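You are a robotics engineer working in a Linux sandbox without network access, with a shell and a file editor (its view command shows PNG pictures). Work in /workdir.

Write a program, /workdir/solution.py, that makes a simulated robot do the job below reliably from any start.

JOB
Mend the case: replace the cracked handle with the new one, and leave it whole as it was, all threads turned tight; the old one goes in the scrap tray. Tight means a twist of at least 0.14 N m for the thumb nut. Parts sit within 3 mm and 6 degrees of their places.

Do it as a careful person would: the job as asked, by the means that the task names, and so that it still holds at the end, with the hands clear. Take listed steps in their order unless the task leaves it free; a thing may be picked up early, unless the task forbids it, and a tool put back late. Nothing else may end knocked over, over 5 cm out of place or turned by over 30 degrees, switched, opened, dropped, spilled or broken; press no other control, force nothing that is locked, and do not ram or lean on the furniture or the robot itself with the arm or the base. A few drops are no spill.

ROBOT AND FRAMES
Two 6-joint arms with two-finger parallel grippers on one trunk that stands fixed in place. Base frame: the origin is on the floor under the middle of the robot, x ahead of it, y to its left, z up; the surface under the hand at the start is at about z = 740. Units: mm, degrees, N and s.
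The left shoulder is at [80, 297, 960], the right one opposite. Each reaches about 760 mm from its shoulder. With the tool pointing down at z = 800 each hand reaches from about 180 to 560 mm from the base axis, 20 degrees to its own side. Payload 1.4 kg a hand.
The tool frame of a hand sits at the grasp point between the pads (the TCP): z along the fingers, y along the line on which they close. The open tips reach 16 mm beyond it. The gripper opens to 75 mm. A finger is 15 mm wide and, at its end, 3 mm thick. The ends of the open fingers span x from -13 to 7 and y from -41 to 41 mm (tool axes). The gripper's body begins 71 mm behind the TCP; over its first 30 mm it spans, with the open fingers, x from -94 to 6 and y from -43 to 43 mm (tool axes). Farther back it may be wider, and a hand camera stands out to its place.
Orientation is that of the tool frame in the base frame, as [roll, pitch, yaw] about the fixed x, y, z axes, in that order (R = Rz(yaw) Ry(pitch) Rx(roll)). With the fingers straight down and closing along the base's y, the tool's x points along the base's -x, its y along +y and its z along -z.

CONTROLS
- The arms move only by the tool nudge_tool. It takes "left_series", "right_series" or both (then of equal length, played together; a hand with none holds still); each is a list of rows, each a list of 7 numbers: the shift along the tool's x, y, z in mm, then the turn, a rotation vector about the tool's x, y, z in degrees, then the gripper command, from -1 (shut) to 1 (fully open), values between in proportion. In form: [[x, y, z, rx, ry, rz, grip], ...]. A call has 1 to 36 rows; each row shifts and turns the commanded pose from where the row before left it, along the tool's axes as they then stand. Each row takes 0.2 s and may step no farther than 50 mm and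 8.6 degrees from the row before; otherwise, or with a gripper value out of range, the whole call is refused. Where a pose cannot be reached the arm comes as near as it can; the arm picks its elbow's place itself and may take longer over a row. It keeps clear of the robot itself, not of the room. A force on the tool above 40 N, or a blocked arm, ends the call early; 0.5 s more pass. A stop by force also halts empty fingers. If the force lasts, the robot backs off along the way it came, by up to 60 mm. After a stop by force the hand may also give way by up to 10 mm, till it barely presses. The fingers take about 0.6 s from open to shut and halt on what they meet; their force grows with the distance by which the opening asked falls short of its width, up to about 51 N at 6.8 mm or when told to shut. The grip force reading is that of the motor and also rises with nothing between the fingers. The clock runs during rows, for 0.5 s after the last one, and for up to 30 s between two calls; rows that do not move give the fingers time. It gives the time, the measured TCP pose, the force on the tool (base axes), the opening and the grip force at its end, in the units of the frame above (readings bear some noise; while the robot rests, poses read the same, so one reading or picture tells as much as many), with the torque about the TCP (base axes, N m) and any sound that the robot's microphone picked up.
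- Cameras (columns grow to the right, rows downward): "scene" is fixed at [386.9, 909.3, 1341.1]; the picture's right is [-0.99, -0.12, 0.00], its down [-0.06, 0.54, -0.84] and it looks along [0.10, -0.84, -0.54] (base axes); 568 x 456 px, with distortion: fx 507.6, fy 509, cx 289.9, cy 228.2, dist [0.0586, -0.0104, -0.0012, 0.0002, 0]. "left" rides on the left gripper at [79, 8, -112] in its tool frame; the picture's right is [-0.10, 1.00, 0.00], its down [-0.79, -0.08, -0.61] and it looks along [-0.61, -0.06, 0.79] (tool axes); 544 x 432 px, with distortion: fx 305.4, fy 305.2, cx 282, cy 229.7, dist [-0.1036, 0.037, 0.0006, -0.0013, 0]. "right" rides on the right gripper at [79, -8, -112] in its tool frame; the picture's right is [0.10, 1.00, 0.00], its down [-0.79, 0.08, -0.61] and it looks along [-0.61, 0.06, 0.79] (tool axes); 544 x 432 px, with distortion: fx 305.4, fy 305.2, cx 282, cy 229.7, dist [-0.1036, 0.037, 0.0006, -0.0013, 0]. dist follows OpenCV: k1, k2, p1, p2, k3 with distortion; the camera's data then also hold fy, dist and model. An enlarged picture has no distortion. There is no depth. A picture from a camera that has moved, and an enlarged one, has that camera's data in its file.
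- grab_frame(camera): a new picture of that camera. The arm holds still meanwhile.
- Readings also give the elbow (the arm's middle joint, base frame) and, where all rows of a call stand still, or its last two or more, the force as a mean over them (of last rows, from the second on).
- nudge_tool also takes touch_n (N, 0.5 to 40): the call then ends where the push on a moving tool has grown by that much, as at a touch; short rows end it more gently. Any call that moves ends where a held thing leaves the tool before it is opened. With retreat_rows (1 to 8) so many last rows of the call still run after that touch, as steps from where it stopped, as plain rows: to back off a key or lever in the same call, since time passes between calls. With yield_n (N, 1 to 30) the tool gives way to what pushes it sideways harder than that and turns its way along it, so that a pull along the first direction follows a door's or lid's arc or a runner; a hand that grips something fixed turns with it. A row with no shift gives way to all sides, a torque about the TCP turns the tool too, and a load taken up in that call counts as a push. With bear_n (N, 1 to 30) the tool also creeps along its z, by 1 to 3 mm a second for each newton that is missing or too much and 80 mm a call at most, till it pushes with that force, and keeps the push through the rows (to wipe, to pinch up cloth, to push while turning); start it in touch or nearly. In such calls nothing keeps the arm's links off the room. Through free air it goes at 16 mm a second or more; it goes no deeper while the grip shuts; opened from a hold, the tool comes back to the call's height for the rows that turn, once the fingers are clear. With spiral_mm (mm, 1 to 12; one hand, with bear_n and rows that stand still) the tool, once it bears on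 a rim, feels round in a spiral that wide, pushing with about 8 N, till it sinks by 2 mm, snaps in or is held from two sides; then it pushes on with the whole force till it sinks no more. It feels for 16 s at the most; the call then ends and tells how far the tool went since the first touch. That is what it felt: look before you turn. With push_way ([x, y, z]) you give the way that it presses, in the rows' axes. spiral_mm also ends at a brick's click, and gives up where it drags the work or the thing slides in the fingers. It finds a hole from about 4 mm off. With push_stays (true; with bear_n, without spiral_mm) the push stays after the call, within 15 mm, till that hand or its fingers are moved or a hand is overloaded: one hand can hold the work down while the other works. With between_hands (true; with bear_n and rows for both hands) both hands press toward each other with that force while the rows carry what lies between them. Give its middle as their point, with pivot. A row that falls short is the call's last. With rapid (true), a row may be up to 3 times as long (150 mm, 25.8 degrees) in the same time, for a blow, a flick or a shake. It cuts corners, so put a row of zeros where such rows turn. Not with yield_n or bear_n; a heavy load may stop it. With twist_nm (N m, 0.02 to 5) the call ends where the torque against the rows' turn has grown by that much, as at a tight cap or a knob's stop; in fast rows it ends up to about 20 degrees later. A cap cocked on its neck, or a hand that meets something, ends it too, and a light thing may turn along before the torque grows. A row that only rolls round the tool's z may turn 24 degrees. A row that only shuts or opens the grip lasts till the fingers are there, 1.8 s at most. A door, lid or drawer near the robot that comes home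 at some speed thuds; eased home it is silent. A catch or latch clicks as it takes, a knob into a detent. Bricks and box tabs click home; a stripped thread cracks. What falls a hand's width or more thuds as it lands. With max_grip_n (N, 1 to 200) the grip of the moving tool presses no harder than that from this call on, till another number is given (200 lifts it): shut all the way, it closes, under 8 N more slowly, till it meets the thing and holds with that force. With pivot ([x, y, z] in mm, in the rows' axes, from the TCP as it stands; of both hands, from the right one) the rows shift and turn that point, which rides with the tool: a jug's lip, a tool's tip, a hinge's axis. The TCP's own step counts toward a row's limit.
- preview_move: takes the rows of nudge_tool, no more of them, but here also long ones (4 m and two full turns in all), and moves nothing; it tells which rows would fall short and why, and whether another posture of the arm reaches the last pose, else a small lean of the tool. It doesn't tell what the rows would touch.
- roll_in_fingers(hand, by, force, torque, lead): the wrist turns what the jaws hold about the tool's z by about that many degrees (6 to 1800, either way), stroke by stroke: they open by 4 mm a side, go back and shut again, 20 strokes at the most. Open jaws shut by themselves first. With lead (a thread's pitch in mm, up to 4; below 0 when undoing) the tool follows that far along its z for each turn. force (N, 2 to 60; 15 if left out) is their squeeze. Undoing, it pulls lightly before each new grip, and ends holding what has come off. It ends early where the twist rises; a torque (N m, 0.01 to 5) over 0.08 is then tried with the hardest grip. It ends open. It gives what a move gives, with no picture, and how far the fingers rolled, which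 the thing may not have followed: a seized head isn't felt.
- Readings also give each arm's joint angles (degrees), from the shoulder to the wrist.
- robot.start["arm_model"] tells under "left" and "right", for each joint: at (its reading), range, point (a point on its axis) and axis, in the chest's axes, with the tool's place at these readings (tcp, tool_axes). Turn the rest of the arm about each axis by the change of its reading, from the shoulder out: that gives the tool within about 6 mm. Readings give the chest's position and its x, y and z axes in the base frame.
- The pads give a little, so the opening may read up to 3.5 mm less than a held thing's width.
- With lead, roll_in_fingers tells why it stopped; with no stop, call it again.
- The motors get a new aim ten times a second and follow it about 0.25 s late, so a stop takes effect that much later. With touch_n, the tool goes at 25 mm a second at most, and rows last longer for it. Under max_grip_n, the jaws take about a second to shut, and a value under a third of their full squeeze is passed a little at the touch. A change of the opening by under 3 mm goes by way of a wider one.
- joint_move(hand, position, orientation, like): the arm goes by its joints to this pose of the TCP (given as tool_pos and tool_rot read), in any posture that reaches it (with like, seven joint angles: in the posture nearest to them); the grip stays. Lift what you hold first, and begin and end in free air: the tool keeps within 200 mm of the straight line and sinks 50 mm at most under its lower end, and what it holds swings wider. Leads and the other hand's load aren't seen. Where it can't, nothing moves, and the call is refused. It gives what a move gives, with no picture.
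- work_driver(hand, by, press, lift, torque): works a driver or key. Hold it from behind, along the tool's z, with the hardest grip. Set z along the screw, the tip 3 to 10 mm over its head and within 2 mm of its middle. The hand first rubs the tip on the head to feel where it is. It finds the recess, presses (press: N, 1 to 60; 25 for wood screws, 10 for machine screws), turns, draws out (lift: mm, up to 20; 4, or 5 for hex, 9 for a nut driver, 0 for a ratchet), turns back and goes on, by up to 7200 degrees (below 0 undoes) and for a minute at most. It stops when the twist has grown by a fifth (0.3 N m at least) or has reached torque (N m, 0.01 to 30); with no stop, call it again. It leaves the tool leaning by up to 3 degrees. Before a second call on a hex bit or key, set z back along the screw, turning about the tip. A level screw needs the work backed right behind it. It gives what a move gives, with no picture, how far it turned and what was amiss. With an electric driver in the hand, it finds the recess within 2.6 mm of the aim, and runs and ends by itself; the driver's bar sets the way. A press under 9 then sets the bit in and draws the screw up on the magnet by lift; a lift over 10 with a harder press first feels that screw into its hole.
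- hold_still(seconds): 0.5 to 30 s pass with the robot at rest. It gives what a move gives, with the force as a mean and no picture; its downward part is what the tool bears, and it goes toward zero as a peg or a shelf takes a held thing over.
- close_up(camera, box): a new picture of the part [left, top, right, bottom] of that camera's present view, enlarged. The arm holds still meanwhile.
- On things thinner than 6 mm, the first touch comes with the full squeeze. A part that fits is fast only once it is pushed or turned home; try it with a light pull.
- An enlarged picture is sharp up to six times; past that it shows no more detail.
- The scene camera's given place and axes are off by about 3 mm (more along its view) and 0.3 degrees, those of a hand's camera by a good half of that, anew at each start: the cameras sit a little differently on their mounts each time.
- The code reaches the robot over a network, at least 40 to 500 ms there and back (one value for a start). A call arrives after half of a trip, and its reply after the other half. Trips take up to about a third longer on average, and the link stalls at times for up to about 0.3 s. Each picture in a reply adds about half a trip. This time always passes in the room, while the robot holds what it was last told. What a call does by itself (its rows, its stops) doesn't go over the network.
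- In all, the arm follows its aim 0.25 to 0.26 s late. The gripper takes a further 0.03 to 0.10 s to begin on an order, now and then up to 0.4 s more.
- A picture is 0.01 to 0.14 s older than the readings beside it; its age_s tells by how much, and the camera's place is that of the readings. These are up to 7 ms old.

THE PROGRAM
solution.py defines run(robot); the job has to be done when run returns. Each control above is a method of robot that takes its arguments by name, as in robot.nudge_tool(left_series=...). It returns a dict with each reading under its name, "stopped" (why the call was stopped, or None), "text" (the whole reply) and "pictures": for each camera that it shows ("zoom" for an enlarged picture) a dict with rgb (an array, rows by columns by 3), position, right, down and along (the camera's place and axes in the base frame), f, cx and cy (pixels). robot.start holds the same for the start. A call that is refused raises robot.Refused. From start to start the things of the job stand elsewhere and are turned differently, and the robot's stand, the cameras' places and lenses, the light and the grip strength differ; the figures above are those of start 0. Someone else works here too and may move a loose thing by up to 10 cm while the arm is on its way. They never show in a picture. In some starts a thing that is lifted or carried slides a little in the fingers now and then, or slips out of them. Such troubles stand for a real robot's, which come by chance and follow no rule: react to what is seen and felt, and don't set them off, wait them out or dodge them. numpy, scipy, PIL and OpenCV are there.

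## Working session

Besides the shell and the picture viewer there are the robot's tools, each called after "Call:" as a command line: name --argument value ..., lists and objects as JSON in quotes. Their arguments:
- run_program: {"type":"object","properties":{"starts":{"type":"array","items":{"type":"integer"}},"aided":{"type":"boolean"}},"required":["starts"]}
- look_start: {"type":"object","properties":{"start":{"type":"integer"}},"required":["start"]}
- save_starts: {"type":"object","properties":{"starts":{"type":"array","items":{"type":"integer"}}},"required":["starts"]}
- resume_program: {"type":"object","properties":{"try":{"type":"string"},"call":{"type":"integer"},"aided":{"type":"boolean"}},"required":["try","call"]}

Start 0 reads:
clock: 0.0
left_tool_pos: [297.7, 257.9, 1000.0]
left_tool_rot: [-179.5, 0.0, -180.0]
left_ft_force: [-0.4, 0.8, -0.7]
left_moment: [0.03, 0.02, 0.02]
left_finger_gap: 75.1
left_finger_force: 0.0
left_joint angles: [8.1, 2.8, 0.0, 97.2, 79.9, 89.5, 8.2]
left_elbow: [92.8, 293.4, 1222.9]
right_tool_pos: [271.9, -28.0, 1000.2]
right_tool_rot: [179.5, 0.0, -179.9]
right_ft_force: [0.2, -0.7, -1.0]
right_moment: [0.0, -0.03, 0.0]
right_finger_gap: 74.7
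right_finger_force: 0.0
right_joint angles: [46.7, 22.9, 0.0, 72.3, 84.4, 89.7, 46.6]
right_elbow: [144.2, -211.9, 1203.2]
chest position: [-0.1, 0.1, 960.3]
chest axes: [[1.0, 0.0, 0.0], [0.0, 1.0, 0.0], [0.0, 0.0, 1.0]]
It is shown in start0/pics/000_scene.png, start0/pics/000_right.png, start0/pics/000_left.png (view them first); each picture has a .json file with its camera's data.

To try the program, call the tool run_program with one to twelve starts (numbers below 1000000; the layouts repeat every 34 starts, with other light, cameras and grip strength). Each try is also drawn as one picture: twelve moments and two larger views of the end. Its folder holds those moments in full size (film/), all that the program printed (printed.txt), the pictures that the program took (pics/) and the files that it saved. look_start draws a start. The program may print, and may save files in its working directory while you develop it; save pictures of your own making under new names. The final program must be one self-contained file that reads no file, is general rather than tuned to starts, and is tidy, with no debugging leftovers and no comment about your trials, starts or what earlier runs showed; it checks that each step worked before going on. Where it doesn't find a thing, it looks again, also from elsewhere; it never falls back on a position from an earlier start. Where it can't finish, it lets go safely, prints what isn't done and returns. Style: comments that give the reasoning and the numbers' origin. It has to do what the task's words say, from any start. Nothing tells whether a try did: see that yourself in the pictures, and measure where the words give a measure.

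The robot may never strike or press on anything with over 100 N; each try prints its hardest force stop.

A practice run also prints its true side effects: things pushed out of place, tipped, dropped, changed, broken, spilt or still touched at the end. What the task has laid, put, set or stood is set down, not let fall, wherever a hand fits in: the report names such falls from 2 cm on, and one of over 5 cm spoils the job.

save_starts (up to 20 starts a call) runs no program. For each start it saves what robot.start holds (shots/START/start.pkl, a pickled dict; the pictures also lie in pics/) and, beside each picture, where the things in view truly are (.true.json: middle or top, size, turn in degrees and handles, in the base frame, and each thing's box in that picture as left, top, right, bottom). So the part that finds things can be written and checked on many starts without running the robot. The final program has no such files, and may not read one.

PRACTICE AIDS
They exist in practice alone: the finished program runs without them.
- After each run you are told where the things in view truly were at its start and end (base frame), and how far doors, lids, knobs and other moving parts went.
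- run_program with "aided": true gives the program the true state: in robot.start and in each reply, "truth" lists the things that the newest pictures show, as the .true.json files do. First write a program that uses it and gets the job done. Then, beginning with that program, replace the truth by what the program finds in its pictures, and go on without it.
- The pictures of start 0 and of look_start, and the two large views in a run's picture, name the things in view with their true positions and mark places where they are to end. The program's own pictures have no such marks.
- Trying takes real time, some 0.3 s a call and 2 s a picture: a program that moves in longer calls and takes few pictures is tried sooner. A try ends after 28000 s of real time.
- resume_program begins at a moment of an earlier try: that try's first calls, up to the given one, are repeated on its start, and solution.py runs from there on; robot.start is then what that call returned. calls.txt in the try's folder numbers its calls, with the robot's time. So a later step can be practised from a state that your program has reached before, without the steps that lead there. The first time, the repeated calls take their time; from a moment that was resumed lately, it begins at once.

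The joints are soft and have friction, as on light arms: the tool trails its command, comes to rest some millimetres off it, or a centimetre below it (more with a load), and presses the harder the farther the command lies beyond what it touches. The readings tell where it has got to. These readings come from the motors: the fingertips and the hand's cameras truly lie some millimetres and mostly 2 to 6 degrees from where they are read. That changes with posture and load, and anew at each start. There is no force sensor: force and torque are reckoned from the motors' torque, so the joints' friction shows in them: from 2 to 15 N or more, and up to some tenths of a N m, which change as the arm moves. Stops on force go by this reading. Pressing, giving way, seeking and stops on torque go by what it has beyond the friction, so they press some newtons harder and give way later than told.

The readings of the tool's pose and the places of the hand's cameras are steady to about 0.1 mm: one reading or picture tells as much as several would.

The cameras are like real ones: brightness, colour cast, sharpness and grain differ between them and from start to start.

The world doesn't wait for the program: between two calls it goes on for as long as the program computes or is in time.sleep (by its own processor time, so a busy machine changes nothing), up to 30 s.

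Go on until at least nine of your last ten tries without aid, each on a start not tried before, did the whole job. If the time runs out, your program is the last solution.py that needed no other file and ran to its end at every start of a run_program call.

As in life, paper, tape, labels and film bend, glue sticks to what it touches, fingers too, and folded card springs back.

```bash
cd /workdir; ls -laR . | head -50; for f in start0/pics/*.json; do echo $f; cat $f; echo; done; nproc; free -g; python3 -V
```

```text
.:
total 16
drwxr-xr-x  4 agent agent 4096 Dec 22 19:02 .
drwxr-xr-x 22 root  root  4096 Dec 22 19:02 ..
drwxr-xr-x  2 agent agent 4096 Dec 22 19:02 pics
drwxr-xr-x  3 agent agent 4096 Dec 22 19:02 start0

./pics:
total 8
drwxr-xr-x 2 agent agent 4096 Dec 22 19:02 .
drwxr-xr-x 4 agent agent 4096 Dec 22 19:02 ..

./start0:
total 12
drwxr-xr-x 3 agent agent 4096 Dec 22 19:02 .
drwxr-xr-x 4 agent agent 4096 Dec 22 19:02 ..
drwxr-xr-x 2 agent agent 4096 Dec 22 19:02 pics

./start0/pics:
total 924
drwxr-xr-x 2 agent agent   4096 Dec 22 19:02 .
drwxr-xr-x 3 agent agent   4096 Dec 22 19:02 ..
-rw-r--r-- 1 agent agent    276 Jan  1  1970 000_left.json
-rw-r--r-- 1 agent agent 270372 Jan  1  1970 000_left.png
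-rw-r--r-- 1 agent agent    271 Jan  1  1970 000_right.json
-rw-r--r-- 1 agent agent 296805 Jan  1  1970 000_right.png
-rw-r--r-- 1 agent agent    275 Jan  1  1970 000_scene.json
-rw-r--r-- 1 agent agent 351510 Jan  1  1970 000_scene.png
start0/pics/000_left.json
{"position": [218.6, 268.0, 1111.1], "right": [0.0981, 0.9951, -0.0096], "down": [0.7872, -0.0717, 0.6125], "along": [0.6088, -0.0676, -0.7904], "f": 305.4, "cx": 282.0, "cy": 229.7, "fy": 305.2, "dist": [-0.1036, 0.037, 0.0006, -0.0013, 0], "model": "radial", "age_s": 0.029}
start0/pics/000_right.json
{"position": [193.4, -36.5, 1112.4], "right": [-0.0987, 0.9951, 0.0079], "down": [0.7867, 0.0733, 0.613], "along": [0.6094, 0.0667, -0.79], "f": 305.4, "cx": 282.0, "cy": 229.7, "fy": 305.2, "dist": [-0.1036, 0.037, 0.0006, -0.0013, 0], "model": "radial", "age_s": 0.047}
start0/pics/000_scene.json
{"position": [386.9, 909.3, 1341.1], "right": [-0.9933, -0.1159, 0.0], "down": [-0.0625, 0.5358, -0.842], "along": [0.0976, -0.8363, -0.5395], "f": 507.6, "cx": 289.9, "cy": 228.2, "fy": 509.0, "dist": [0.0586, -0.0104, -0.0012, 0.0002, 0], "model": "radial", "age_s": 0.033}
2
               total        used        free      shared  buff/cache   available
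Mem:               3           0           3           0           0           3
Swap:              0           0           0
Python 3.13.15
```

View /workdir/start0/pics/000_scene.png

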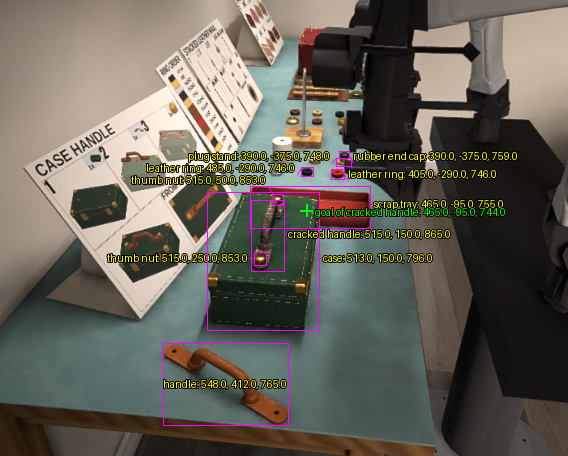

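View /workdir/start0/pics/000_right.png

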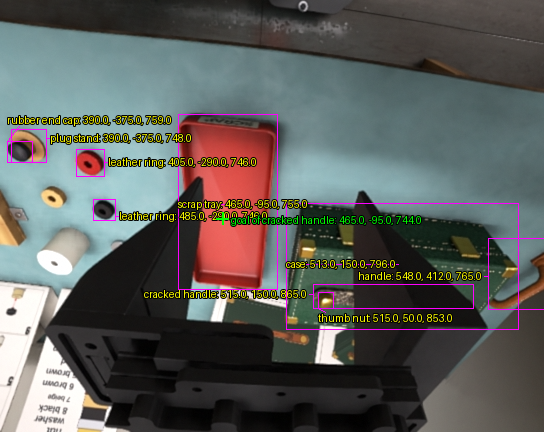

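View /workdir/start0/pics/000_left.png

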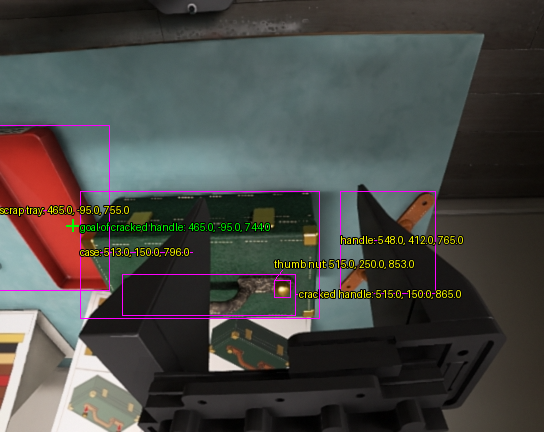

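Call:
save_starts --starts '[0,1,2,3,4,5,6,7,8,9,10,11,12,13,14,15,16,17,18,19]'

```text
shots/0: start.pkl, pics/000_scene.true.json, pics/000_right.true.json, pics/000_left.true.json
shots/1: start.pkl, pics/000_scene.true.json, pics/000_right.true.json, pics/000_left.true.json
shots/2: start.pkl, pics/000_scene.true.json, pics/000_right.true.json, pics/000_left.true.json
shots/3: start.pkl, pics/000_scene.true.json, pics/000_right.true.json, pics/000_left.true.json
shots/4: start.pkl, pics/000_scene.true.json, pics/000_right.true.json, pics/000_left.true.json
shots/5: start.pkl, pics/000_scene.true.json, pics/000_right.true.json, pics/000_left.true.json
shots/6: start.pkl, pics/000_scene.true.json, pics/000_right.true.json, pics/000_left.true.json
shots/7: start.pkl, pics/000_scene.true.json, pics/000_right.true.json, pics/000_left.true.json
shots/8: start.pkl, pics/000_scene.true.json, pics/000_right.true.json, pics/000_left.true.json
shots/9: start.pkl, pics/000_scene.true.json, pics/000_right.true.json, pics/000_left.true.json
shots/10: start.pkl, pics/000_scene.true.json, pics/000_right.true.json, pics/000_left.true.json
shots/11: start.pkl, pics/000_scene.true.json, pics/000_right.true.json, pics/000_left.true.json
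shots/12: start.pkl, pics/000_scene.true.json, pics/000_right.true.json, pics/000_left.true.json
shots/13: start.pkl, pics/000_scene.true.json, pics/000_right.true.json, pics/000_left.true.json
shots/14: start.pkl, pics/000_scene.true.json, pics/000_right.true.json, pics/000_left.true.json
shots/15: start.pkl, pics/000_scene.true.json, pics/000_right.true.json, pics/000_left.true.json
shots/16: start.pkl, pics/000_scene.true.json, pics/000_right.true.json, pics/000_left.true.json
shots/17: start.pkl, pics/000_scene.true.json, pics/000_right.true.json, pics/000_left.true.json
shots/18: start.pkl, pics/000_scene.true.json, pics/000_right.true.json, pics/000_left.true.json
shots/19: start.pkl, pics/000_scene.true.json, pics/000_right.true.json, pics/000_left.true.json
```

Call:
save_starts --starts '[20,21,22,23,24,25,26,27,28,29,30,31,32,33]'

```text
shots/20: start.pkl, pics/000_scene.true.json, pics/000_right.true.json, pics/000_left.true.json
shots/21: start.pkl, pics/000_scene.true.json, pics/000_right.true.json, pics/000_left.true.json
shots/22: start.pkl, pics/000_scene.true.json, pics/000_right.true.json, pics/000_left.true.json
shots/23: start.pkl, pics/000_scene.true.json, pics/000_right.true.json, pics/000_left.true.json
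shots/24: start.pkl, pics/000_scene.true.json, pics/000_right.true.json, pics/000_left.true.json
shots/25: start.pkl, pics/000_scene.true.json, pics/000_right.true.json, pics/000_left.true.json
shots/26: start.pkl, pics/000_scene.true.json, pics/000_right.true.json, pics/000_left.true.json
shots/27: start.pkl, pics/000_scene.true.json, pics/000_right.true.json, pics/000_left.true.json
shots/28: start.pkl, pics/000_scene.true.json, pics/000_right.true.json, pics/000_left.true.json
shots/29: start.pkl, pics/000_scene.true.json, pics/000_right.true.json, pics/000_left.true.json
shots/30: start.pkl, pics/000_scene.true.json, pics/000_right.true.json, pics/000_left.true.json
shots/31: start.pkl, pics/000_scene.true.json, pics/000_right.true.json, pics/000_left.true.json
shots/32: start.pkl, pics/000_scene.true.json, pics/000_right.true.json, pics/000_left.true.json
shots/33: start.pkl, pics/000_scene.true.json, pics/000_right.true.json, pics/000_left.true.json
```

```bash
cd /workdir; ls shots/0 shots/0/pics; cat shots/0/pics/000_scene.true.json; echo; python3 -c "
import pickle,pprint
d=pickle.load(open('shots/0/start.pkl','rb'))
for k,v in d.items():
    if k=='pictures':
        for c,p in v.items(): print(c,{a:(b if a!='rgb' else b.shape) for a,b in p.items()})
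    else: print(k); pprint.pprint(v,width=200,compact=True)
"; python3 -c "import cv2,scipy,numpy,PIL;print(cv2.__version__,scipy.__version__,numpy.__version__)"; pip list 2>/dev/null
```

```text
shots/0:
pics
start.pkl

shots/0/pics:
000_left.json
000_left.png
000_left.true.json
000_right.json
000_right.png
000_right.true.json
000_scene.json
000_scene.png
000_scene.true.json
{"time_s": 0.0, "things": [{"name": "handle", "centre": [548.0, 412.0, 765.0], "size": [232.0, 28.0, 52.0], "yaw": 152.0, "tilt": 0, "foot_top_z": [739.0, 790.0], "box": [163, 343, 288, 425]}, {"name": "thumb nut", "centre": [515.0, 250.0, 853.0], "size": [20.0, 20.0, 14.0], "yaw": -90.0, "tilt": 0, "foot_top_z": [846.0, 860.0], "box": [254, 252, 266, 265]}, {"name": "thumb nut", "centre": [515.0, 50.0, 853.0], "size": [20.0, 20.0, 14.0], "yaw": -90.0, "tilt": 0, "foot_top_z": [846.0, 860.0], "box": [272, 194, 283, 205]}, {"name": "cracked handle", "centre": [515.0, 150.0, 865.0], "size": [232.0, 28.0, 52.0], "yaw": -90.0, "tilt": 0, "foot_top_z": [839.0, 890.0], "box": [251, 200, 284, 271]}, {"name": "scrap tray", "top": [465.0, -95.0, 744.0], "size": [109.0, 274.0], "yaw": -90.0}, {"name": "case", "centre": [513.0, 150.0, 796.0], "size": [290.0, 163.0, 112.0], "yaw": -90.0, "tilt": 0, "foot_top_z": [740.0, 852.0], "box": [207, 192, 319, 330]}, {"name": "scrap tray", "centre": [465.0, -95.0, 755.0], "size": [115.0, 280.0, 30.0], "yaw": -90.0, "tilt": 0, "foot_top_z": [740.0, 770.0], "box": [250, 186, 370, 228]}, {"name": "leather ring", "centre": [405.0, -290.0, 746.0], "size": [34.0, 34.0, 12.0], "yaw": -90.0, "tilt": 0, "foot_top_z": [740.0, 752.0], "box": [331, 169, 344, 179]}, {"name": "leather ring", "centre": [485.0, -290.0, 746.0], "size": [30.0, 30.0, 12.0], "yaw": -90.0, "tilt": 0, "foot_top_z":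 [740.0, 752.0], "box": [301, 167, 313, 176]}, {"name": "rubber end cap", "centre": [390.0, -375.0, 759.0], "size": [26.0, 26.0, 20.0], "yaw": -90.0, "tilt": 0, "foot_top_z": [749.0, 768.0], "box": [339, 151, 349, 158]}, {"name": "plug stand", "centre": [390.0, -375.0, 748.0], "size": [44.0, 44.0, 16.0], "yaw": -90.0, "tilt": 0, "foot_top_z": [740.0, 756.0], "box": [336, 158, 351, 166]}]}
stopped
None
text
('clock: 0.0\n'
 'left_tool_pos: [297.7, 257.9, 1000.0]\n'
 'left_tool_rot: [-179.5, 0.0, -180.0]\n'
 'left_ft_force: [-0.4, 0.8, -0.7]\n'
 'left_moment: [0.03, 0.02, 0.02]\n'
 'left_finger_gap: 75.1\n'
 'left_finger_force: 0.0\n'
 'left_joint angles: [8.1, 2.8, 0.0, 97.2, 79.9, 89.5, 8.2]\n'
 'left_elbow: [92.8, 293.4, 1222.9]\n'
 'right_tool_pos: [271.9, -28.0, 1000.2]\n'
 'right_tool_rot: [179.5, 0.0, -179.9]\n'
 'right_ft_force: [0.2, -0.7, -1.0]\n'
 'right_moment: [0.0, -0.03, 0.0]\n'
 'right_finger_gap: 74.7\n'
 'right_finger_force: 0.0\n'
 'right_joint angles: [46.7, 22.9, 0.0, 72.3, 84.4, 89.7, 46.6]\n'
 'right_elbow: [144.2, -211.9, 1203.2]\n'
 'chest position: [-0.1, 0.1, 960.3]\n'
 'chest axes: [[1.0, 0.0, 0.0], [0.0, 1.0, 0.0], [0.0, 0.0, 1.0]]')
clock
0.0
left_tool_pos
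[297.7, 257.9, 1000.0]
left_tool_rot
[-179.5, 0.0, -180.0]
left_ft_force
[-0.4, 0.8, -0.7]
left_moment
[0.03, 0.02, 0.02]
left_finger_gap
75.1
left_finger_force
0.0
left_joint angles
[8.1, 2.8, 0.0, 97.2, 79.9, 89.5, 8.2]
left_elbow
[92.8, 293.4, 1222.9]
right_tool_pos
[271.9, -28.0, 1000.2]
right_tool_rot
[179.5, 0.0, -179.9]
right_ft_force
[0.2, -0.7, -1.0]
right_moment
[0.0, -0.03, 0.0]
right_finger_gap
74.7
right_finger_force
0.0
right_joint angles
[46.7, 22.9, 0.0, 72.3, 84.4, 89.7, 46.6]
right_elbow
[144.2, -211.9, 1203.2]
chest position
[-0.1, 0.1, 960.3]
chest axes
[[1.0, 0.0, 0.0], [0.0, 1.0, 0.0], [0.0, 0.0, 1.0]]
scene {'position': array([ 386.9,  909.3, 1341.1]), 'right': array([-0.9933, -0.1159,  0.    ]), 'down': array([-0.0625,  0.5358, -0.842 ]), 'along': array([ 0.0976, -0.8363, -0.5395]), 'f': 507.6, 'cx': 289.9, 'cy': 228.2, 'fy': 509.0, 'dist': array([ 0.0586, -0.0104, -0.0012,  0.0002,  0.    ]), 'model': 'radial', 'age_s': 0.033, 'rgb': (456, 568, 3)}
right {'position': array([ 193.4,  -36.5, 1112.4]), 'right': array([-0.0987,  0.9951,  0.0079]), 'down': array([0.7867, 0.0733, 0.613 ]), 'along': array([ 0.6094,  0.0667, -0.79  ]), 'f': 305.4, 'cx': 282.0, 'cy': 229.7, 'fy': 305.2, 'dist': array([-0.1036,  0.037 ,  0.0006, -0.0013,  0.    ]), 'model': 'radial', 'age_s': 0.047, 'rgb': (432, 544, 3)}
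left {'position': array([ 218.6,  268. , 1111.1]), 'right': array([ 0.0981,  0.9951, -0.0096]), 'down': array([ 0.7872, -0.0717,  0.6125]), 'along': array([ 0.6088, -0.0676, -0.7904]), 'f': 305.4, 'cx': 282.0, 'cy': 229.7, 'fy': 305.2, 'dist': array([-0.1036,  0.037 ,  0.0006, -0.0013,  0.    ]), 'model': 'radial', 'age_s': 0.029, 'rgb': (432, 544, 3)}
arm_model
{'left': {'at': [8.14, 2.79, 0.0, 97.21, 79.93, 89.46, 8.16],
          'axis': [[0.0, 0.0, -1.0], [0.1416, 0.9899, 0.0], [0.0, 0.0, 0.0], [0.1416, 0.9899, 0.0], [0.1416, 0.9899, 0.0], [0.9899, -0.1416, 0.0012], [0.0001, 0.0095, 1.0]],
          'point': [[60.0, 300.0, -40.9], [79.8, 297.1, 0.0], [79.8, 297.1, 0.0], [92.5, 295.3, 263.7], [341.7, 259.7, 280.3], [380.9, 254.1, 206.3], [341.8, 259.4, 171.0]],
          'range': [[-148.0, 173.0], [-88.0, 118.0], [0.0, 0.0], [2.0, 175.0], [-88.0, 88.0], [2.0, 178.0], [-118.0, 118.0]],
          'slides': [False, False, False, False, False, False, False],
          'tcp': [297.8, 258.1, 40.0],
          'tool_axes': [[-1.0, -0.0003, 0.0001], [-0.0003, 1.0, -0.0095], [-0.0001, -0.0095, -1.0]]},
 'right': {'at': [46.66, 22.89, 0.0, 72.34, 84.42, 89.71, 46.55],
           'axis': [[0.0, 0.0, 1.0], [-0.7273, 0.6863, 0.0], [0.0, 0.0, 0.0], [-0.7273, 0.6863, 0.0], [-0.7273, 0.6863, 0.0], [-0.6863, -0.7273, -0.0061], [0.0004, 0.0079, -1.0]],
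           'point': [[60.0, -300.0, -40.9], [73.7, -285.4, 0.0], [73.7, -285.4, 0.0], [144.2, -210.7, 243.2], [315.4, -29.3, 280.6], [342.8, -0.3, 206.9], [315.7, -28.7, 171.3]],
           'range': [[-148.0, 173.0], [-88.0, 118.0], [0.0, 0.0], [2.0, 175.0], [-88.0, 88.0], [2.0, 178.0], [-118.0, 118.0]],
           'slides': [False, False, False, False, False, False, False],
           'tcp': [271.8, -27.8, 40.3],
           'tool_axes': [[-1.0, -0.002, -0.0004], [-0.002, 1.0, 0.0079], [0.0004, 0.0079, -1.0]]}}
4.12.0 1.16.1 2.3.5
```

```bash
cd /workdir; cat > tab.py <<'E'
import json,pickle
for s in range(34):
    d=pickle.load(open(f'shots/{s}/start.pkl','rb'))
    th={}
    for c in ['scene','left','right']:
        for t in json.load(open(f'shots/{s}/pics/000_{c}.true.json'))['things']:
            if 'centre' in t: th[(t['name'],tuple(t['centre']))]=t
    print(s,'L',d['left_tool_pos'],'R',d['right_tool_pos'],'cam',d['pictures']['scene']['position'])
    for (n,c),t in sorted(th.items()):
        print('     ',n,c,t['size'],t['yaw'],t['tilt'],t['foot_top_z'])
E
python3 tab.py | grep -v -e 'leather' -e 'plug' -e 'rubber'| head -260
```

```text
0 L [297.7, 257.9, 1000.0] R [271.9, -28.0, 1000.2] cam [ 386.9  909.3 1341.1]
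      case (513.0, 150.0, 796.0) [290.0, 163.0, 112.0] -90.0 0 [740.0, 852.0]
      cracked handle (515.0, 150.0, 865.0) [232.0, 28.0, 52.0] -90.0 0 [839.0, 890.0]
      handle (548.0, 412.0, 765.0) [232.0, 28.0, 52.0] 152.0 0 [739.0, 790.0]
      scrap tray (465.0, -95.0, 755.0) [115.0, 280.0, 30.0] -90.0 0 [740.0, 770.0]
      thumb nut (515.0, 50.0, 853.0) [20.0, 20.0, 14.0] -90.0 0 [846.0, 860.0]
      thumb nut (515.0, 250.0, 853.0) [20.0, 20.0, 14.0] -90.0 0 [846.0, 860.0]
1 L [306.7, 250.4, 1000.1] R [271.4, -23.6, 1000.3] cam [  92.6  878.8 1223.1]
      case (413.0, 150.0, 796.0) [290.0, 163.0, 112.0] -90.0 0 [740.0, 852.0]
      cracked handle (415.0, 150.0, 865.0) [232.0, 28.0, 52.0] -90.0 0 [839.0, 890.0]
      handle (385.0, 408.0, 765.0) [232.0, 28.0, 52.0] -11.0 0 [739.0, 790.0]
      leaflet (706.0, 179.0, 873.0) [420.0, 193.0, 265.0] -84.0 0 [740.0, 1005.0]
      scrap tray (365.0, -95.0, 755.0) [115.0, 280.0, 30.0] -90.0 0 [740.0, 770.0]
      steel washer (465.0, -282.0, 744.0) [32.0, 32.0, 8.0] -90.0 0 [740.0, 748.0]
      thumb nut (415.0, 50.0, 853.0) [20.0, 20.0, 14.0] -90.0 0 [846.0, 860.0]
      thumb nut (415.0, 250.0, 853.0) [20.0, 20.0, 14.0] -90.0 0 [846.0, 860.0]
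2 L [300.8, 143.3, 1000.6] R [296.5, -153.8, 1000.1] cam [ 163.6  831.6 1134.1]
      case (413.0, 0.0, 796.0) [290.0, 163.0, 112.0] -90.0 0 [740.0, 852.0]
      cracked handle (415.0, 0.0, 865.0) [232.0, 28.0, 52.0] -90.0 0 [839.0, 890.0]
      handle (432.0, 291.0, 765.0) [232.0, 28.0, 52.0] 4.0 0 [739.0, 790.0]
      leaflet (676.0, -93.0, 873.0) [420.0, 193.0, 265.0] -104.0 0 [740.0, 1005.0]
      scrap tray (365.0, -245.0, 755.0) [115.0, 280.0, 30.0] -90.0 0 [740.0, 770.0]
      steel washer (465.0, -432.0, 744.0) [32.0, 32.0, 8.0] -90.0 0 [740.0, 748.0]
      thumb nut (415.0, -100.0, 853.0) [20.0, 20.0, 14.0] -90.0 0 [846.0, 860.0]
      thumb nut (415.0, 100.0, 853.0) [20.0, 20.0, 14.0] -90.0 0 [846.0, 860.0]
3 L [306.8, 134.8, 1000.7] R [305.2, -127.6, 1000.4] cam [ -46.7 -663.4 1226.9]
      case (463.0, 0.0, 796.0) [290.0, 163.0, 112.0] -90.0 0 [740.0, 852.0]
      cracked handle (465.0, 0.0, 865.0) [232.0, 28.0, 52.0] -90.0 0 [839.0, 890.0]
      handle (391.0, 186.0, 765.0) [232.0, 28.0, 52.0] -173.0 0 [739.0, 790.0]
      scrap tray (415.0, -245.0, 755.0) [115.0, 280.0, 30.0] -90.0 0 [740.0, 770.0]
      thumb nut (465.0, -100.0, 853.0) [20.0, 20.0, 14.0] -90.0 0 [846.0, 860.0]
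      thumb nut (465.0, 100.0, 853.0) [20.0, 20.0, 14.0] -90.0 0 [846.0, 860.0]
4 L [321.9, 229.3, 1000.6] R [312.3, -120.3, 1000.4] cam [ 226.4   21.4 1767.3]
      case (463.0, 50.0, 796.0) [290.0, 163.0, 112.0] -90.0 0 [740.0, 852.0]
      cracked handle (465.0, 50.0, 865.0) [232.0, 28.0, 52.0] -90.0 0 [839.0, 890.0]
      handle (417.0, 334.0, 765.0) [232.0, 28.0, 52.0] 4.0 0 [739.0, 790.0]
      leaflet (719.0, -16.0, 873.0) [420.0, 193.0, 265.0] -96.0 0 [740.0, 1005.0]
      scrap tray (415.0, -195.0, 755.0) [115.0, 280.0, 30.0] -90.0 0 [740.0, 770.0]
      steel washer (515.0, -382.0, 744.0) [32.0, 32.0, 8.0] -90.0 0 [740.0, 748.0]
      thumb nut (465.0, -50.0, 853.0) [20.0, 20.0, 14.0] -90.0 0 [846.0, 860.0]
      thumb nut (465.0, 150.0, 853.0) [20.0, 20.0, 14.0] -90.0 0 [846.0, 860.0]
5 L [241.0, 487.5, 999.6] R [265.7, -60.0, 1000.5] cam [ 175.2  194.8 1811.9]
      case (413.0, 50.0, 796.0) [290.0, 163.0, 112.0] -90.0 0 [740.0, 852.0]
      cracked handle (415.0, 50.0, 865.0) [232.0, 28.0, 52.0] -90.0 0 [839.0, 890.0]
      handle (464.0, 292.0, 765.0) [232.0, 28.0, 52.0] -149.0 0 [739.0, 790.0]
      scrap tray (365.0, -195.0, 755.0) [115.0, 280.0, 30.0] -90.0 0 [740.0, 770.0]
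      thumb nut (415.0, -50.0, 853.0) [20.0, 20.0, 14.0] -90.0 0 [846.0, 860.0]
      thumb nut (415.0, 150.0, 853.0) [20.0, 20.0, 14.0] -90.0 0 [846.0, 860.0]
6 L [282.2, 273.2, 1024.3] R [272.0, -25.9, 999.6] cam [ 235.9  665.  1547.1]
      case (513.0, 150.0, 796.0) [290.0, 163.0, 112.0] -90.0 0 [740.0, 852.0]
      cracked handle (515.0, 150.0, 865.0) [232.0, 28.0, 52.0] -90.0 0 [839.0, 890.0]
      handle (470.0, 377.0, 765.0) [232.0, 28.0, 52.0] 16.0 0 [739.0, 790.0]
      scrap tray (465.0, -95.0, 755.0) [115.0, 280.0, 30.0] -90.0 0 [740.0, 770.0]
      thumb nut (515.0, 50.0, 853.0) [20.0, 20.0, 14.0] -90.0 0 [846.0, 860.0]
      thumb nut (515.0, 250.0, 853.0) [20.0, 20.0, 14.0] -90.0 0 [846.0, 860.0]
7 L [253.2, 101.0, 1021.2] R [282.9, -177.7, 1000.5] cam [ -62.2  668.1 1164.6]
      case (414.0, -50.0, 796.0) [290.0, 163.0, 112.0] -90.0 0 [740.0, 852.0]
      cracked handle (415.0, -50.0, 865.0) [232.0, 28.0, 52.0] -90.0 0 [839.0, 890.0]
      handle (438.0, 227.0, 765.0) [232.0, 28.0, 52.0] -16.0 0 [739.0, 790.0]
      scrap tray (365.0, -295.0, 755.0) [115.0, 280.0, 30.0] -90.0 0 [740.0, 770.0]
      steel washer (465.0, -482.0, 744.0) [32.0, 32.0, 8.0] -90.0 0 [740.0, 748.0]
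      thumb nut (415.0, -150.0, 853.0) [20.0, 20.0, 14.0] -90.0 0 [846.0, 860.0]
      thumb nut (415.0, 50.0, 853.0) [20.0, 20.0, 14.0] -90.0 0 [846.0, 860.0]
8 L [268.1, 57.3, 1000.5] R [288.0, -170.8, 1000.6] cam [  61.7  628.8 1343.5]
      case (464.0, -50.0, 796.0) [290.0, 163.0, 112.0] -90.0 0 [740.0, 852.0]
      cracked handle (465.0, -50.0, 865.0) [232.0, 28.0, 52.0] -90.0 0 [839.0, 890.0]
      handle (452.0, 229.0, 765.0) [232.0, 28.0, 52.0] -164.0 0 [739.0, 790.0]
      scrap tray (415.0, -295.0, 755.0) [115.0, 280.0, 30.0] -90.0 0 [740.0, 770.0]
      thumb nut (465.0, -150.0, 853.0) [20.0, 20.0, 14.0] -90.0 0 [846.0, 860.0]
      thumb nut (465.0, 50.0, 853.0) [20.0, 20.0, 14.0] -90.0 0 [846.0, 860.0]
9 L [276.5, 189.8, 1031.7] R [268.8, -46.1, 1000.2] cam [ 126.5  877.8 1143.6]
      case (413.0, 50.0, 796.0) [290.0, 163.0, 112.0] -90.0 0 [740.0, 852.0]
      cracked handle (415.0, 50.0, 865.0) [232.0, 28.0, 52.0] -90.0 0 [839.0, 890.0]
      handle (319.0, 311.0, 765.0) [232.0, 28.0, 52.0] 157.0 0 [739.0, 790.0]
      leaflet (650.0, -12.0, 873.0) [420.0, 193.0, 265.0] -94.0 0 [740.0, 1005.0]
      scrap tray (365.0, -195.0, 755.0) [115.0, 280.0, 30.0] -90.0 0 [740.0, 770.0]
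      thumb nut (415.0, -50.0, 853.0) [20.0, 20.0, 14.0] -90.0 0 [846.0, 860.0]
      thumb nut (415.0, 150.0, 853.0) [20.0, 20.0, 14.0] -90.0 0 [846.0, 860.0]
10 L [223.2, 495.5, 1032.5] R [265.5, -69.0, 1000.4] cam [ 183.9 -685.9 1148.9]
      case (463.0, 100.0, 796.0) [290.0, 163.0, 112.0] -90.0 0 [740.0, 852.0]
      cracked handle (465.0, 100.0, 865.0) [232.0, 28.0, 52.0] -90.0 0 [839.0, 890.0]
      handle (501.0, 294.0, 765.0) [232.0, 28.0, 52.0] -8.0 0 [739.0, 790.0]
      scrap tray (415.0, -145.0, 755.0) [115.0, 280.0, 30.0] -90.0 0 [740.0, 770.0]
      steel washer (515.0, -332.0, 744.0) [32.0, 32.0, 8.0] -90.0 0 [740.0, 748.0]
      thumb nut (465.0, 0.0, 853.0) [20.0, 20.0, 14.0] -90.0 0 [846.0, 860.0]
      thumb nut (465.0, 200.0, 853.0) [20.0, 20.0, 14.0] -90.0 0 [846.0, 860.0]
11 L [279.5, 434.3, 999.8] R [326.7, -221.5, 1000.2] cam [  14.4  139.4 1772.6]
      case (413.0, -50.0, 796.0) [290.0, 163.0, 112.0] -90.0 0 [740.0, 852.0]
      cracked handle (415.0, -50.0, 865.0) [232.0, 28.0, 52.0] -90.0 0 [839.0, 890.0]
      handle (435.0, 172.0, 765.0) [232.0, 28.0, 52.0] -3.0 0 [739.0, 790.0]
      maul head (460.0, -565.0, 770.0) [54.0, 54.0, 60.0] -90.0 0 [740.0, 800.0]
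      scrap tray (365.0, -295.0, 755.0) [115.0, 280.0, 30.0] -90.0 0 [740.0, 770.0]
      steel washer (465.0, -482.0, 744.0) [32.0, 32.0, 8.0] -90.0 0 [740.0, 748.0]
      thumb nut (415.0, -150.0, 853.0) [20.0, 20.0, 14.0] -90.0 0 [846.0, 860.0]
      thumb nut (415.0, 50.0, 853.0) [20.0, 20.0, 14.0] -90.0 0 [846.0, 860.0]
12 L [285.2, 176.7, 1000.4] R [310.0, -118.9, 1000.7] cam [ 304.8  174.  1742.5]
      case (513.0, 50.0, 796.0) [290.0, 163.0, 112.0] -90.0 0 [740.0, 852.0]
      cracked handle (515.0, 50.0, 865.0) [232.0, 28.0, 52.0] -90.0 0 [839.0, 890.0]
      handle (516.0, 292.0, 765.0) [232.0, 28.0, 52.0] -8.0 0 [739.0, 790.0]
      scrap tray (465.0, -195.0, 755.0) [115.0, 280.0, 30.0] -90.0 0 [740.0, 770.0]
      steel washer (565.0, -382.0, 744.0) [32.0, 32.0, 8.0] -90.0 0 [740.0, 748.0]
      thumb nut (515.0, -50.0, 853.0) [20.0, 20.0, 14.0] -90.0 0 [846.0, 860.0]
      thumb nut (515.0, 150.0, 853.0) [20.0, 20.0, 14.0] -90.0 0 [846.0, 860.0]
13 L [321.3, 229.5, 1000.3] R [269.9, -40.0, 1000.3] cam [  43.3  830.5 1162.7]
      case (413.0, 100.0, 796.0) [290.0, 163.0, 112.0] -90.0 0 [740.0, 852.0]
      cracked handle (415.0, 100.0, 865.0) [232.0, 28.0, 52.0] -90.0 0 [839.0, 890.0]
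      handle (429.0, 344.0, 765.0) [232.0, 28.0, 52.0] 160.0 0 [739.0, 790.0]
      leaflet (712.0, 76.0, 873.0) [420.0, 193.0, 265.0] -94.0 0 [740.0, 1005.0]
      scrap tray (365.0, -145.0, 755.0) [115.0, 280.0, 30.0] -90.0 0 [740.0, 770.0]
      steel washer (465.0, -332.0, 744.0) [32.0, 32.0, 8.0] -90.0 0 [740.0, 748.0]
      thumb nut (415.0, 0.0, 853.0) [20.0, 20.0, 14.0] -90.0 0 [846.0, 860.0]
      thumb nut (415.0, 200.0, 853.0) [20.0, 20.0, 14.0] -90.0 0 [846.0, 860.0]
14 L [306.4, 248.4, 1000.4] R [270.8, -40.1, 1001.1] cam [ 251.1  -45.6 1752. ]
      case (513.0, 100.0, 796.0) [290.0, 163.0, 112.0] -90.0 0 [740.0, 852.0]
      cracked handle (515.0, 100.0, 865.0) [232.0, 28.0, 52.0] -90.0 0 [839.0, 890.0]
      handle (517.0, 345.0, 765.0) [232.0, 28.0, 52.0] 139.0 0 [739.0, 790.0]
      scrap tray (465.0, -145.0, 755.0) [115.0, 280.0, 30.0] -90.0 0 [740.0, 770.0]
      thumb nut (515.0, 0.0, 853.0) [20.0, 20.0, 14.0] -90.0 0 [846.0, 860.0]
      thumb nut (515.0, 200.0, 853.0) [20.0, 20.0, 14.0] -90.0 0 [846.0, 860.0]
15 L [260.3, 87.0, 1000.2] R [312.3, -120.8, 1000.0] cam [ -22.6  673.3 1193.3]
      case (413.0, 0.0, 796.0) [290.0, 163.0, 112.0] -90.0 0 [740.0, 852.0]
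      cracked handle (415.0, 0.0, 865.0) [232.0, 28.0, 52.0] -90.0 0 [839.0, 890.0]
      handle (304.0, 194.0, 765.0) [232.0, 28.0, 52.0] -11.0 0 [739.0, 790.0]
      leaflet (673.0, 29.0, 873.0) [420.0, 193.0, 265.0] -84.0 0 [740.0, 1005.0]
      scrap tray (365.0, -245.0, 755.0) [115.0, 280.0, 30.0] -90.0 0 [740.0, 770.0]
      steel washer (465.0, -432.0, 744.0) [32.0, 32.0, 8.0] -90.0 0 [740.0, 748.0]
      thumb nut (415.0, -100.0, 853.0) [20.0, 20.0, 14.0] -90.0 0 [846.0, 860.0]
      thumb nut (415.0, 100.0, 853.0) [20.0, 20.0, 14.0] -90.0 0 [846.0, 860.0]
16 L [325.1, 223.2, 1000.4] R [271.3, -23.2, 1000.2] cam [ 239.9 -417.2 1581.1]
      case (463.0, 100.0, 796.0) [290.0, 163.0, 112.0] -90.0 0 [740.0, 852.0]
      cracked handle (465.0, 100.0, 865.0) [232.0, 28.0, 52.0] -90.0 0 [839.0, 890.0]
      handle (456.0, 365.0, 765.0) [232.0, 28.0, 52.0] 169.0 0 [739.0, 790.0]
      scrap tray (415.0, -145.0, 755.0) [115.0, 280.0, 30.0] -90.0 0 [740.0, 770.0]
      thumb nut (465.0, 0.0, 853.0) [20.0, 20.0, 14.0] -90.0 0 [846.0, 860.0]
      thumb nut (465.0, 200.0, 853.0) [20.0, 20.0, 14.0] -90.0 0 [846.0, 860.0]
17 L [300.0, 150.5, 1000.0] R [299.0, -148.4, 1000.4] cam [  48.5   35.  1750.8]
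      case (413.0, 0.0, 796.0) [290.0, 163.0, 112.0] -90.0 0 [740.0, 852.0]
      cracked handle (415.0, 0.0, 865.0) [232.0, 28.0, 52.0] -90.0 0 [839.0, 890.0]
      handle (329.0, 263.0, 765.0) [232.0, 28.0, 52.0] 18.0 0 [739.0, 790.0]
      leaflet (659.0, 16.0, 873.0) [420.0, 193.0, 265.0] -86.0 0 [740.0, 1005.0]
      scrap tray (365.0, -245.0, 755.0) [115.0, 280.0, 30.0] -90.0 0 [740.0, 770.0]
      steel washer (465.0, -432.0, 744.0) [32.0, 32.0, 8.0] -90.0 0 [740.0, 748.0]
      thumb nut (415.0, -100.0, 853.0) [20.0, 20.0, 14.0] -90.0 0 [846.0, 860.0]
      thumb nut (415.0, 100.0, 853.0) [20.0, 20.0, 14.0] -90.0 0 [846.0, 860.0]
18 L [222.8, 502.4, 1023.7] R [267.1, -59.6, 1000.2] cam [ 201.6 -472.7 1543.4]
      case (463.0, 100.0, 796.0) [290.0, 163.0, 112.0] -90.0 0 [740.0, 852.0]
      cracked handle (465.0, 100.0, 865.0) [232.0, 28.0, 52.0] -90.0 0 [839.0, 890.0]
      handle (400.0, 324.0, 765.0) [232.0, 28.0, 52.0] -12.0 0 [739.0, 790.0]
      scrap tray (415.0, -145.0, 755.0) [115.0, 280.0, 30.0] -90.0 0 [740.0, 770.0]
      steel washer (515.0, -332.0, 744.0) [32.0, 32.0, 8.0] -90.0 0 [740.0, 748.0]
      thumb nut (465.0, 0.0, 853.0) [20.0, 20.0, 14.0] -90.0 0 [846.0, 860.0]
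      thumb nut (465.0, 200.0, 853.0) [20.0, 20.0, 14.0] -90.0 0 [846.0, 860.0]
19 L [277.6, 184.2, 1000.1] R [264.8, -78.3, 1000.4] cam [ 159.9  797.2 1176.4]
      case (463.0, 50.0, 796.0) [290.0, 163.0, 112.0] -90.0 0 [740.0, 852.0]
      cracked handle (465.0, 50.0, 865.0) [232.0, 28.0, 52.0] -90.0 0 [839.0, 890.0]
      handle (486.0, 282.0, 765.0) [232.0, 28.0, 52.0] -164.0 0 [739.0, 790.0]
      scrap tray (415.0, -195.0, 755.0) [115.0, 280.0, 30.0] -90.0 0 [740.0, 770.0]
      thumb nut (465.0, -50.0, 853.0) [20.0, 20.0, 14.0] -90.0 0 [846.0, 860.0]
      thumb nut (465.0, 150.0, 853.0) [20.0, 20.0, 14.0] -90.0 0 [846.0, 860.0]
20 L [306.6, 136.5, 1000.1] R [264.7, -72.7, 1024.5] cam [  20.6  672.4 1362.2]
      case (413.0, 50.0, 796.0) [290.0, 163.0, 112.0] -90.0 0 [740.0, 852.0]
      cracked handle (415.0, 50.0, 865.0) [232.0, 28.0, 52.0] -90.0 0 [839.0, 890.0]
      handle (439.0, 264.0, 765.0) [232.0, 28.0, 52.0] -161.0 0 [739.0, 790.0]
      leaflet (670.0, 99.0, 873.0) [420.0, 193.0, 265.0] -90.0 0 [740.0, 1005.0]
      scrap tray (365.0, -195.0, 755.0) [115.0, 280.0, 30.0] -90.0 0 [740.0, 770.0]
      thumb nut (415.0, -50.0, 853.0) [20.0, 20.0, 14.0] -90.0 0 [846.0, 860.0]
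      thumb nut (415.0, 150.0, 853.0) [20.0, 20.0, 14.0] -90.0 0 [846.0, 860.0]
21 L [281.2, 180.4, 1000.2] R [257.6, -91.2, 1000.4] cam [ 292.7  846.7 1137.6]
      case (513.0, 50.0, 796.0) [290.0, 163.0, 112.0] -90.0 0 [740.0, 852.0]
      cracked handle (515.0, 50.0, 865.0) [232.0, 28.0, 52.0] -90.0 0 [839.0, 890.0]
      handle (515.0, 303.0, 765.0) [232.0, 28.0, 52.0] 7.0 0 [739.0, 790.0]
      scrap tray (465.0, -195.0, 755.0) [115.0, 280.0, 30.0] -90.0 0 [740.0, 770.0]
      thumb nut (515.0, -50.0, 853.0) [20.0, 20.0, 14.0] -90.0 0 [846.0, 860.0]
      thumb nut (515.0, 150.0, 853.0) [20.0, 20.0, 14.0] -90.0 0 [846.0, 860.0]
22 L [218.1, 494.6, 1033.5] R [267.9, -59.0, 1000.1] cam [ -48.4  916.2 1090. ]
      case (463.0, 100.0, 796.0) [290.0, 163.0, 112.0] -90.0 0 [740.0, 852.0]
      cracked handle (465.0, 100.0, 865.0) [232.0, 28.0, 52.0] -90.0 0 [839.0, 890.0]
      handle (364.0, 315.0, 765.0) [232.0, 28.0, 52.0] 5.0 0 [739.0, 790.0]
      scrap tray (415.0, -145.0, 755.0) [115.0, 280.0, 30.0] -90.0 0 [740.0, 770.0]
      steel washer (515.0, -332.0, 744.0) [32.0, 32.0, 8.0] -90.0 0 [740.0, 748.0]
      thumb nut (465.0, 0.0, 853.0) [20.0, 20.0, 14.0] -90.0 0 [846.0, 860.0]
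      thumb nut (465.0, 200.0, 853.0) [20.0, 20.0, 14.0] -90.0 0 [846.0, 860.0]
23 L [226.9, 498.7, 1000.6] R [264.7, -66.8, 1000.7] cam [ 250.2   73.9 1790.4]
      case (513.0, 100.0, 796.0) [290.0, 163.0, 112.0] -90.0 0 [740.0, 852.0]
      cracked handle (515.0, 100.0, 865.0) [232.0, 28.0, 52.0] -90.0 0 [839.0, 890.0]
      handle (494.0, 320.0, 765.0) [232.0, 28.0, 52.0] 8.0 0 [739.0, 790.0]
      scrap tray (465.0, -145.0, 755.0) [115.0, 280.0, 30.0] -90.0 0 [740.0, 770.0]
      thumb nut (515.0, 0.0, 853.0) [20.0, 20.0, 14.0] -90.0 0 [846.0, 860.0]
      thumb nut (515.0, 200.0, 853.0) [20.0, 20.0, 14.0] -90.0 0 [846.0, 860.0]
24 L [267.0, 66.3, 1000.3] R [292.1, -165.2, 1000.4] cam [ 240.8  589.8 1495.4]
      case (414.0, -50.0, 796.0) [290.0, 163.0, 112.0] -90.0 0 [740.0, 852.0]
      cracked handle (415.0, -50.0, 865.0) [232.0, 28.0, 52.0] -90.0 0 [839.0, 890.0]
      handle (296.0, 197.0, 765.0) [232.0, 28.0, 52.0] 165.0 0 [739.0, 790.0]
      leaflet (665.0, -7.0, 873.0) [420.0, 193.0, 265.0] -96.0 0 [740.0, 1005.0]
      scrap tray (365.0, -295.0, 755.0) [115.0, 280.0, 30.0] -90.0 0 [740.0, 770.0]
      steel washer (465.0, -482.0, 744.0) [32.0, 32.0, 8.0] -90.0 0 [740.0, 748.0]
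      thumb nut (415.0, -150.0, 853.0) [20.0, 20.0, 14.0] -90.0 0 [846.0, 860.0]
      thumb nut (415.0, 50.0, 853.0) [20.0, 20.0, 14.0] -90.0 0 [846.0, 860.0]
25 L [294.2, 264.3, 1000.0] R [266.5, -57.0, 1000.4] cam [  74.   874.2 1118.9]
      case (413.0, 100.0, 796.0) [290.0, 163.0, 112.0] -90.0 0 [740.0, 852.0]
      cracked handle (415.0, 100.0, 865.0) [232.0, 28.0, 52.0] -90.0 0 [839.0, 890.0]
      handle (439.0, 380.0, 765.0) [232.0, 28.0, 52.0] -168.0 0 [739.0, 790.0]
      scrap tray (365.0, -145.0, 755.0) [115.0, 280.0, 30.0] -90.0 0 [740.0, 770.0]
      steel washer (465.0, -332.0, 744.0) [32.0, 32.0, 8.0] -90.0 0 [740.0, 748.0]
      thumb nut (415.0, 0.0, 853.0) [20.0, 20.0, 14.0] -90.0 0 [846.0, 860.0]
      thumb nut (415.0, 200.0, 853.0) [20.0, 20.0, 14.0] -90.0 0 [846.0, 860.0]
26 L [313.7, 238.4, 999.8] R [267.4, -51.8, 1020.6] cam [ 307.1  174.1 1776.8]
      case (513.0, 100.0, 796.0) [290.0, 163.0, 112.0] -90.0 0 [740.0, 852.0]
      cracked handle (515.0, 100.0, 865.0) [232.0, 28.0, 52.0] -90.0 0 [839.0, 890.0]
      handle (411.0, 348.0, 765.0) [232.0, 28.0, 52.0] -160.0 0 [739.0, 790.0]
      scrap tray (465.0, -145.0, 755.0) [115.0, 280.0, 30.0] -90.0 0 [740.0, 770.0]
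      thumb nut (515.0, 0.0, 853.0) [20.0, 20.0, 14.0] -90.0 0 [846.0, 860.0]
      thumb nut (515.0, 200.0, 853.0) [20.0, 20.0, 14.0] -90.0 0 [846.0, 860.0]
27 L [295.2, 158.6, 1000.5] R [261.6, -81.8, 999.8] cam [ 210.6  820.4 1205.9]
      case (413.0, 50.0, 796.0) [290.0, 163.0, 112.0] -90.0 0 [740.0, 852.0]
      cracked handle (415.0, 50.0, 865.0) [232.0, 28.0, 52.0] -90.0 0 [839.0, 890.0]
      handle (293.0, 249.0, 765.0) [232.0, 28.0, 52.0] -14.0 0 [739.0, 790.0]
      leaflet (658.0, 118.0, 873.0) [420.0, 193.0, 265.0] -94.0 0 [740.0, 1005.0]
      scrap tray (365.0, -195.0, 755.0) [115.0, 280.0, 30.0] -90.0 0 [740.0, 770.0]
      steel washer (465.0, -382.0, 744.0) [32.0, 32.0, 8.0] -90.0 0 [740.0, 748.0]
      thumb nut (415.0, -50.0, 853.0) [20.0, 20.0, 14.0] -90.0 0 [846.0, 860.0]
      thumb nut (415.0, 150.0, 853.0) [20.0, 20.0, 14.0] -90.0 0 [846.0, 860.0]
28 L [301.4, 255.3, 1000.4] R [269.9, -32.3, 1000.3] cam [ 220.3  951.8 1167.7]
      case (463.0, 150.0, 796.0) [290.0, 163.0, 112.0] -90.0 0 [740.0, 852.0]
      cracked handle (465.0, 150.0, 865.0) [232.0, 28.0, 52.0] -90.0 0 [839.0, 890.0]
      handle (446.0, 429.0, 765.0) [232.0, 28.0, 52.0] -5.0 0 [739.0, 790.0]
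      scrap tray (415.0, -95.0, 755.0) [115.0, 280.0, 30.0] -90.0 0 [740.0, 770.0]
      steel washer (515.0, -282.0, 744.0) [32.0, 32.0, 8.0] -90.0 0 [740.0, 748.0]
      thumb nut (465.0, 50.0, 853.0) [20.0, 20.0, 14.0] -90.0 0 [846.0, 860.0]
      thumb nut (465.0, 250.0, 853.0) [20.0, 20.0, 14.0] -90.0 0 [846.0, 860.0]
29 L [308.5, 128.2, 1000.5] R [305.3, -135.0, 1000.0] cam [  46.2  694.4 1071.6]
      case (464.0, -50.0, 796.0) [290.0, 163.0, 112.0] -90.0 0 [740.0, 852.0]
      cracked handle (465.0, -50.0, 865.0) [232.0, 28.0, 52.0] -90.0 0 [839.0, 890.0]
      handle (461.0, 211.0, 765.0) [232.0, 28.0, 52.0] 15.0 0 [739.0, 790.0]
      scrap tray (415.0, -295.0, 755.0) [115.0, 280.0, 30.0] -90.0 0 [740.0, 770.0]
      thumb nut (465.0, -150.0, 853.0) [20.0, 20.0, 14.0] -90.0 0 [846.0, 860.0]
      thumb nut (465.0, 50.0, 853.0) [20.0, 20.0, 14.0] -90.0 0 [846.0, 860.0]
30 L [282.7, 434.5, 998.8] R [323.6, -230.9, 1000.2] cam [ -50.3  777.8 1308.3]
      case (413.0, -50.0, 796.0) [290.0, 163.0, 112.0] -90.0 0 [740.0, 852.0]
      cracked handle (415.0, -50.0, 865.0) [232.0, 28.0, 52.0] -90.0 0 [839.0, 890.0]
      handle (348.0, 170.0, 765.0) [232.0, 28.0, 52.0] 158.0 0 [739.0, 790.0]
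      leaflet (694.0, -71.0, 873.0) [420.0, 193.0, 265.0] -97.0 0 [740.0, 1005.0]
      maul head (460.0, -565.0, 770.0) [54.0, 54.0, 60.0] -90.0 0 [740.0, 800.0]
      scrap tray (365.0, -295.0, 755.0) [115.0, 280.0, 30.0] -90.0 0 [740.0, 770.0]
      steel washer (465.0, -482.0, 744.0) [32.0, 32.0, 8.0] -90.0 0 [740.0, 748.0]
      thumb nut (415.0, -150.0, 853.0) [20.0, 20.0, 14.0] -90.0 0 [846.0, 860.0]
      thumb nut (415.0, 50.0, 853.0) [20.0, 20.0, 14.0] -90.0 0 [846.0, 860.0]
31 L [325.9, 285.9, 1000.5] R [268.1, -39.7, 1000.4] cam [ 253.4 -657.9 1272.5]
      case (463.0, 100.0, 796.0) [290.0, 163.0, 112.0] -90.0 0 [740.0, 852.0]
      cracked handle (465.0, 100.0, 865.0) [232.0, 28.0, 52.0] -90.0 0 [839.0, 890.0]
      handle (369.0, 372.0, 765.0) [232.0, 28.0, 52.0] 21.0 0 [739.0, 790.0]
      scrap tray (415.0, -145.0, 755.0) [115.0, 280.0, 30.0] -90.0 0 [740.0, 770.0]
      thumb nut (465.0, 0.0, 853.0) [20.0, 20.0, 14.0] -90.0 0 [846.0, 860.0]
      thumb nut (465.0, 200.0, 853.0) [20.0, 20.0, 14.0] -90.0 0 [846.0, 860.0]
32 L [322.1, 227.3, 1000.1] R [263.7, -74.0, 1000.1] cam [ 154.1  138.7 1736.5]
      case (413.0, 50.0, 796.0) [290.0, 163.0, 112.0] -90.0 0 [740.0, 852.0]
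      cracked handle (415.0, 50.0, 865.0) [232.0, 28.0, 52.0] -90.0 0 [839.0, 890.0]
      handle (396.0, 277.0, 765.0) [232.0, 28.0, 52.0] -16.0 0 [739.0, 790.0]
      leaflet (685.0, -19.0, 873.0) [420.0, 193.0, 265.0] -84.0 0 [740.0, 1005.0]
      scrap tray (365.0, -195.0, 755.0) [115.0, 280.0, 30.0] -90.0 0 [740.0, 770.0]
```

```bash
cd /workdir; mkdir -p v; python3 -c "
import pickle,numpy as np
from PIL import Image
for k in range(3):
    ims=[pickle.load(open(f'shots/{s}/start.pkl','rb'))['pictures']['scene']['rgb'] for s in range(k*12,min(34,k*12+12))]
    while len(ims)<12: ims.append(ims[0]*0)
    ims=[np.array(Image.fromarray(i).resize((500,400))) for i in ims]
    Image.fromarray(np.vstack([np.hstack(ims[r*4:r*4+4]) for r in range(3)])).save(f'v/sc{k}.png')
"
```

```text
(no output)
```

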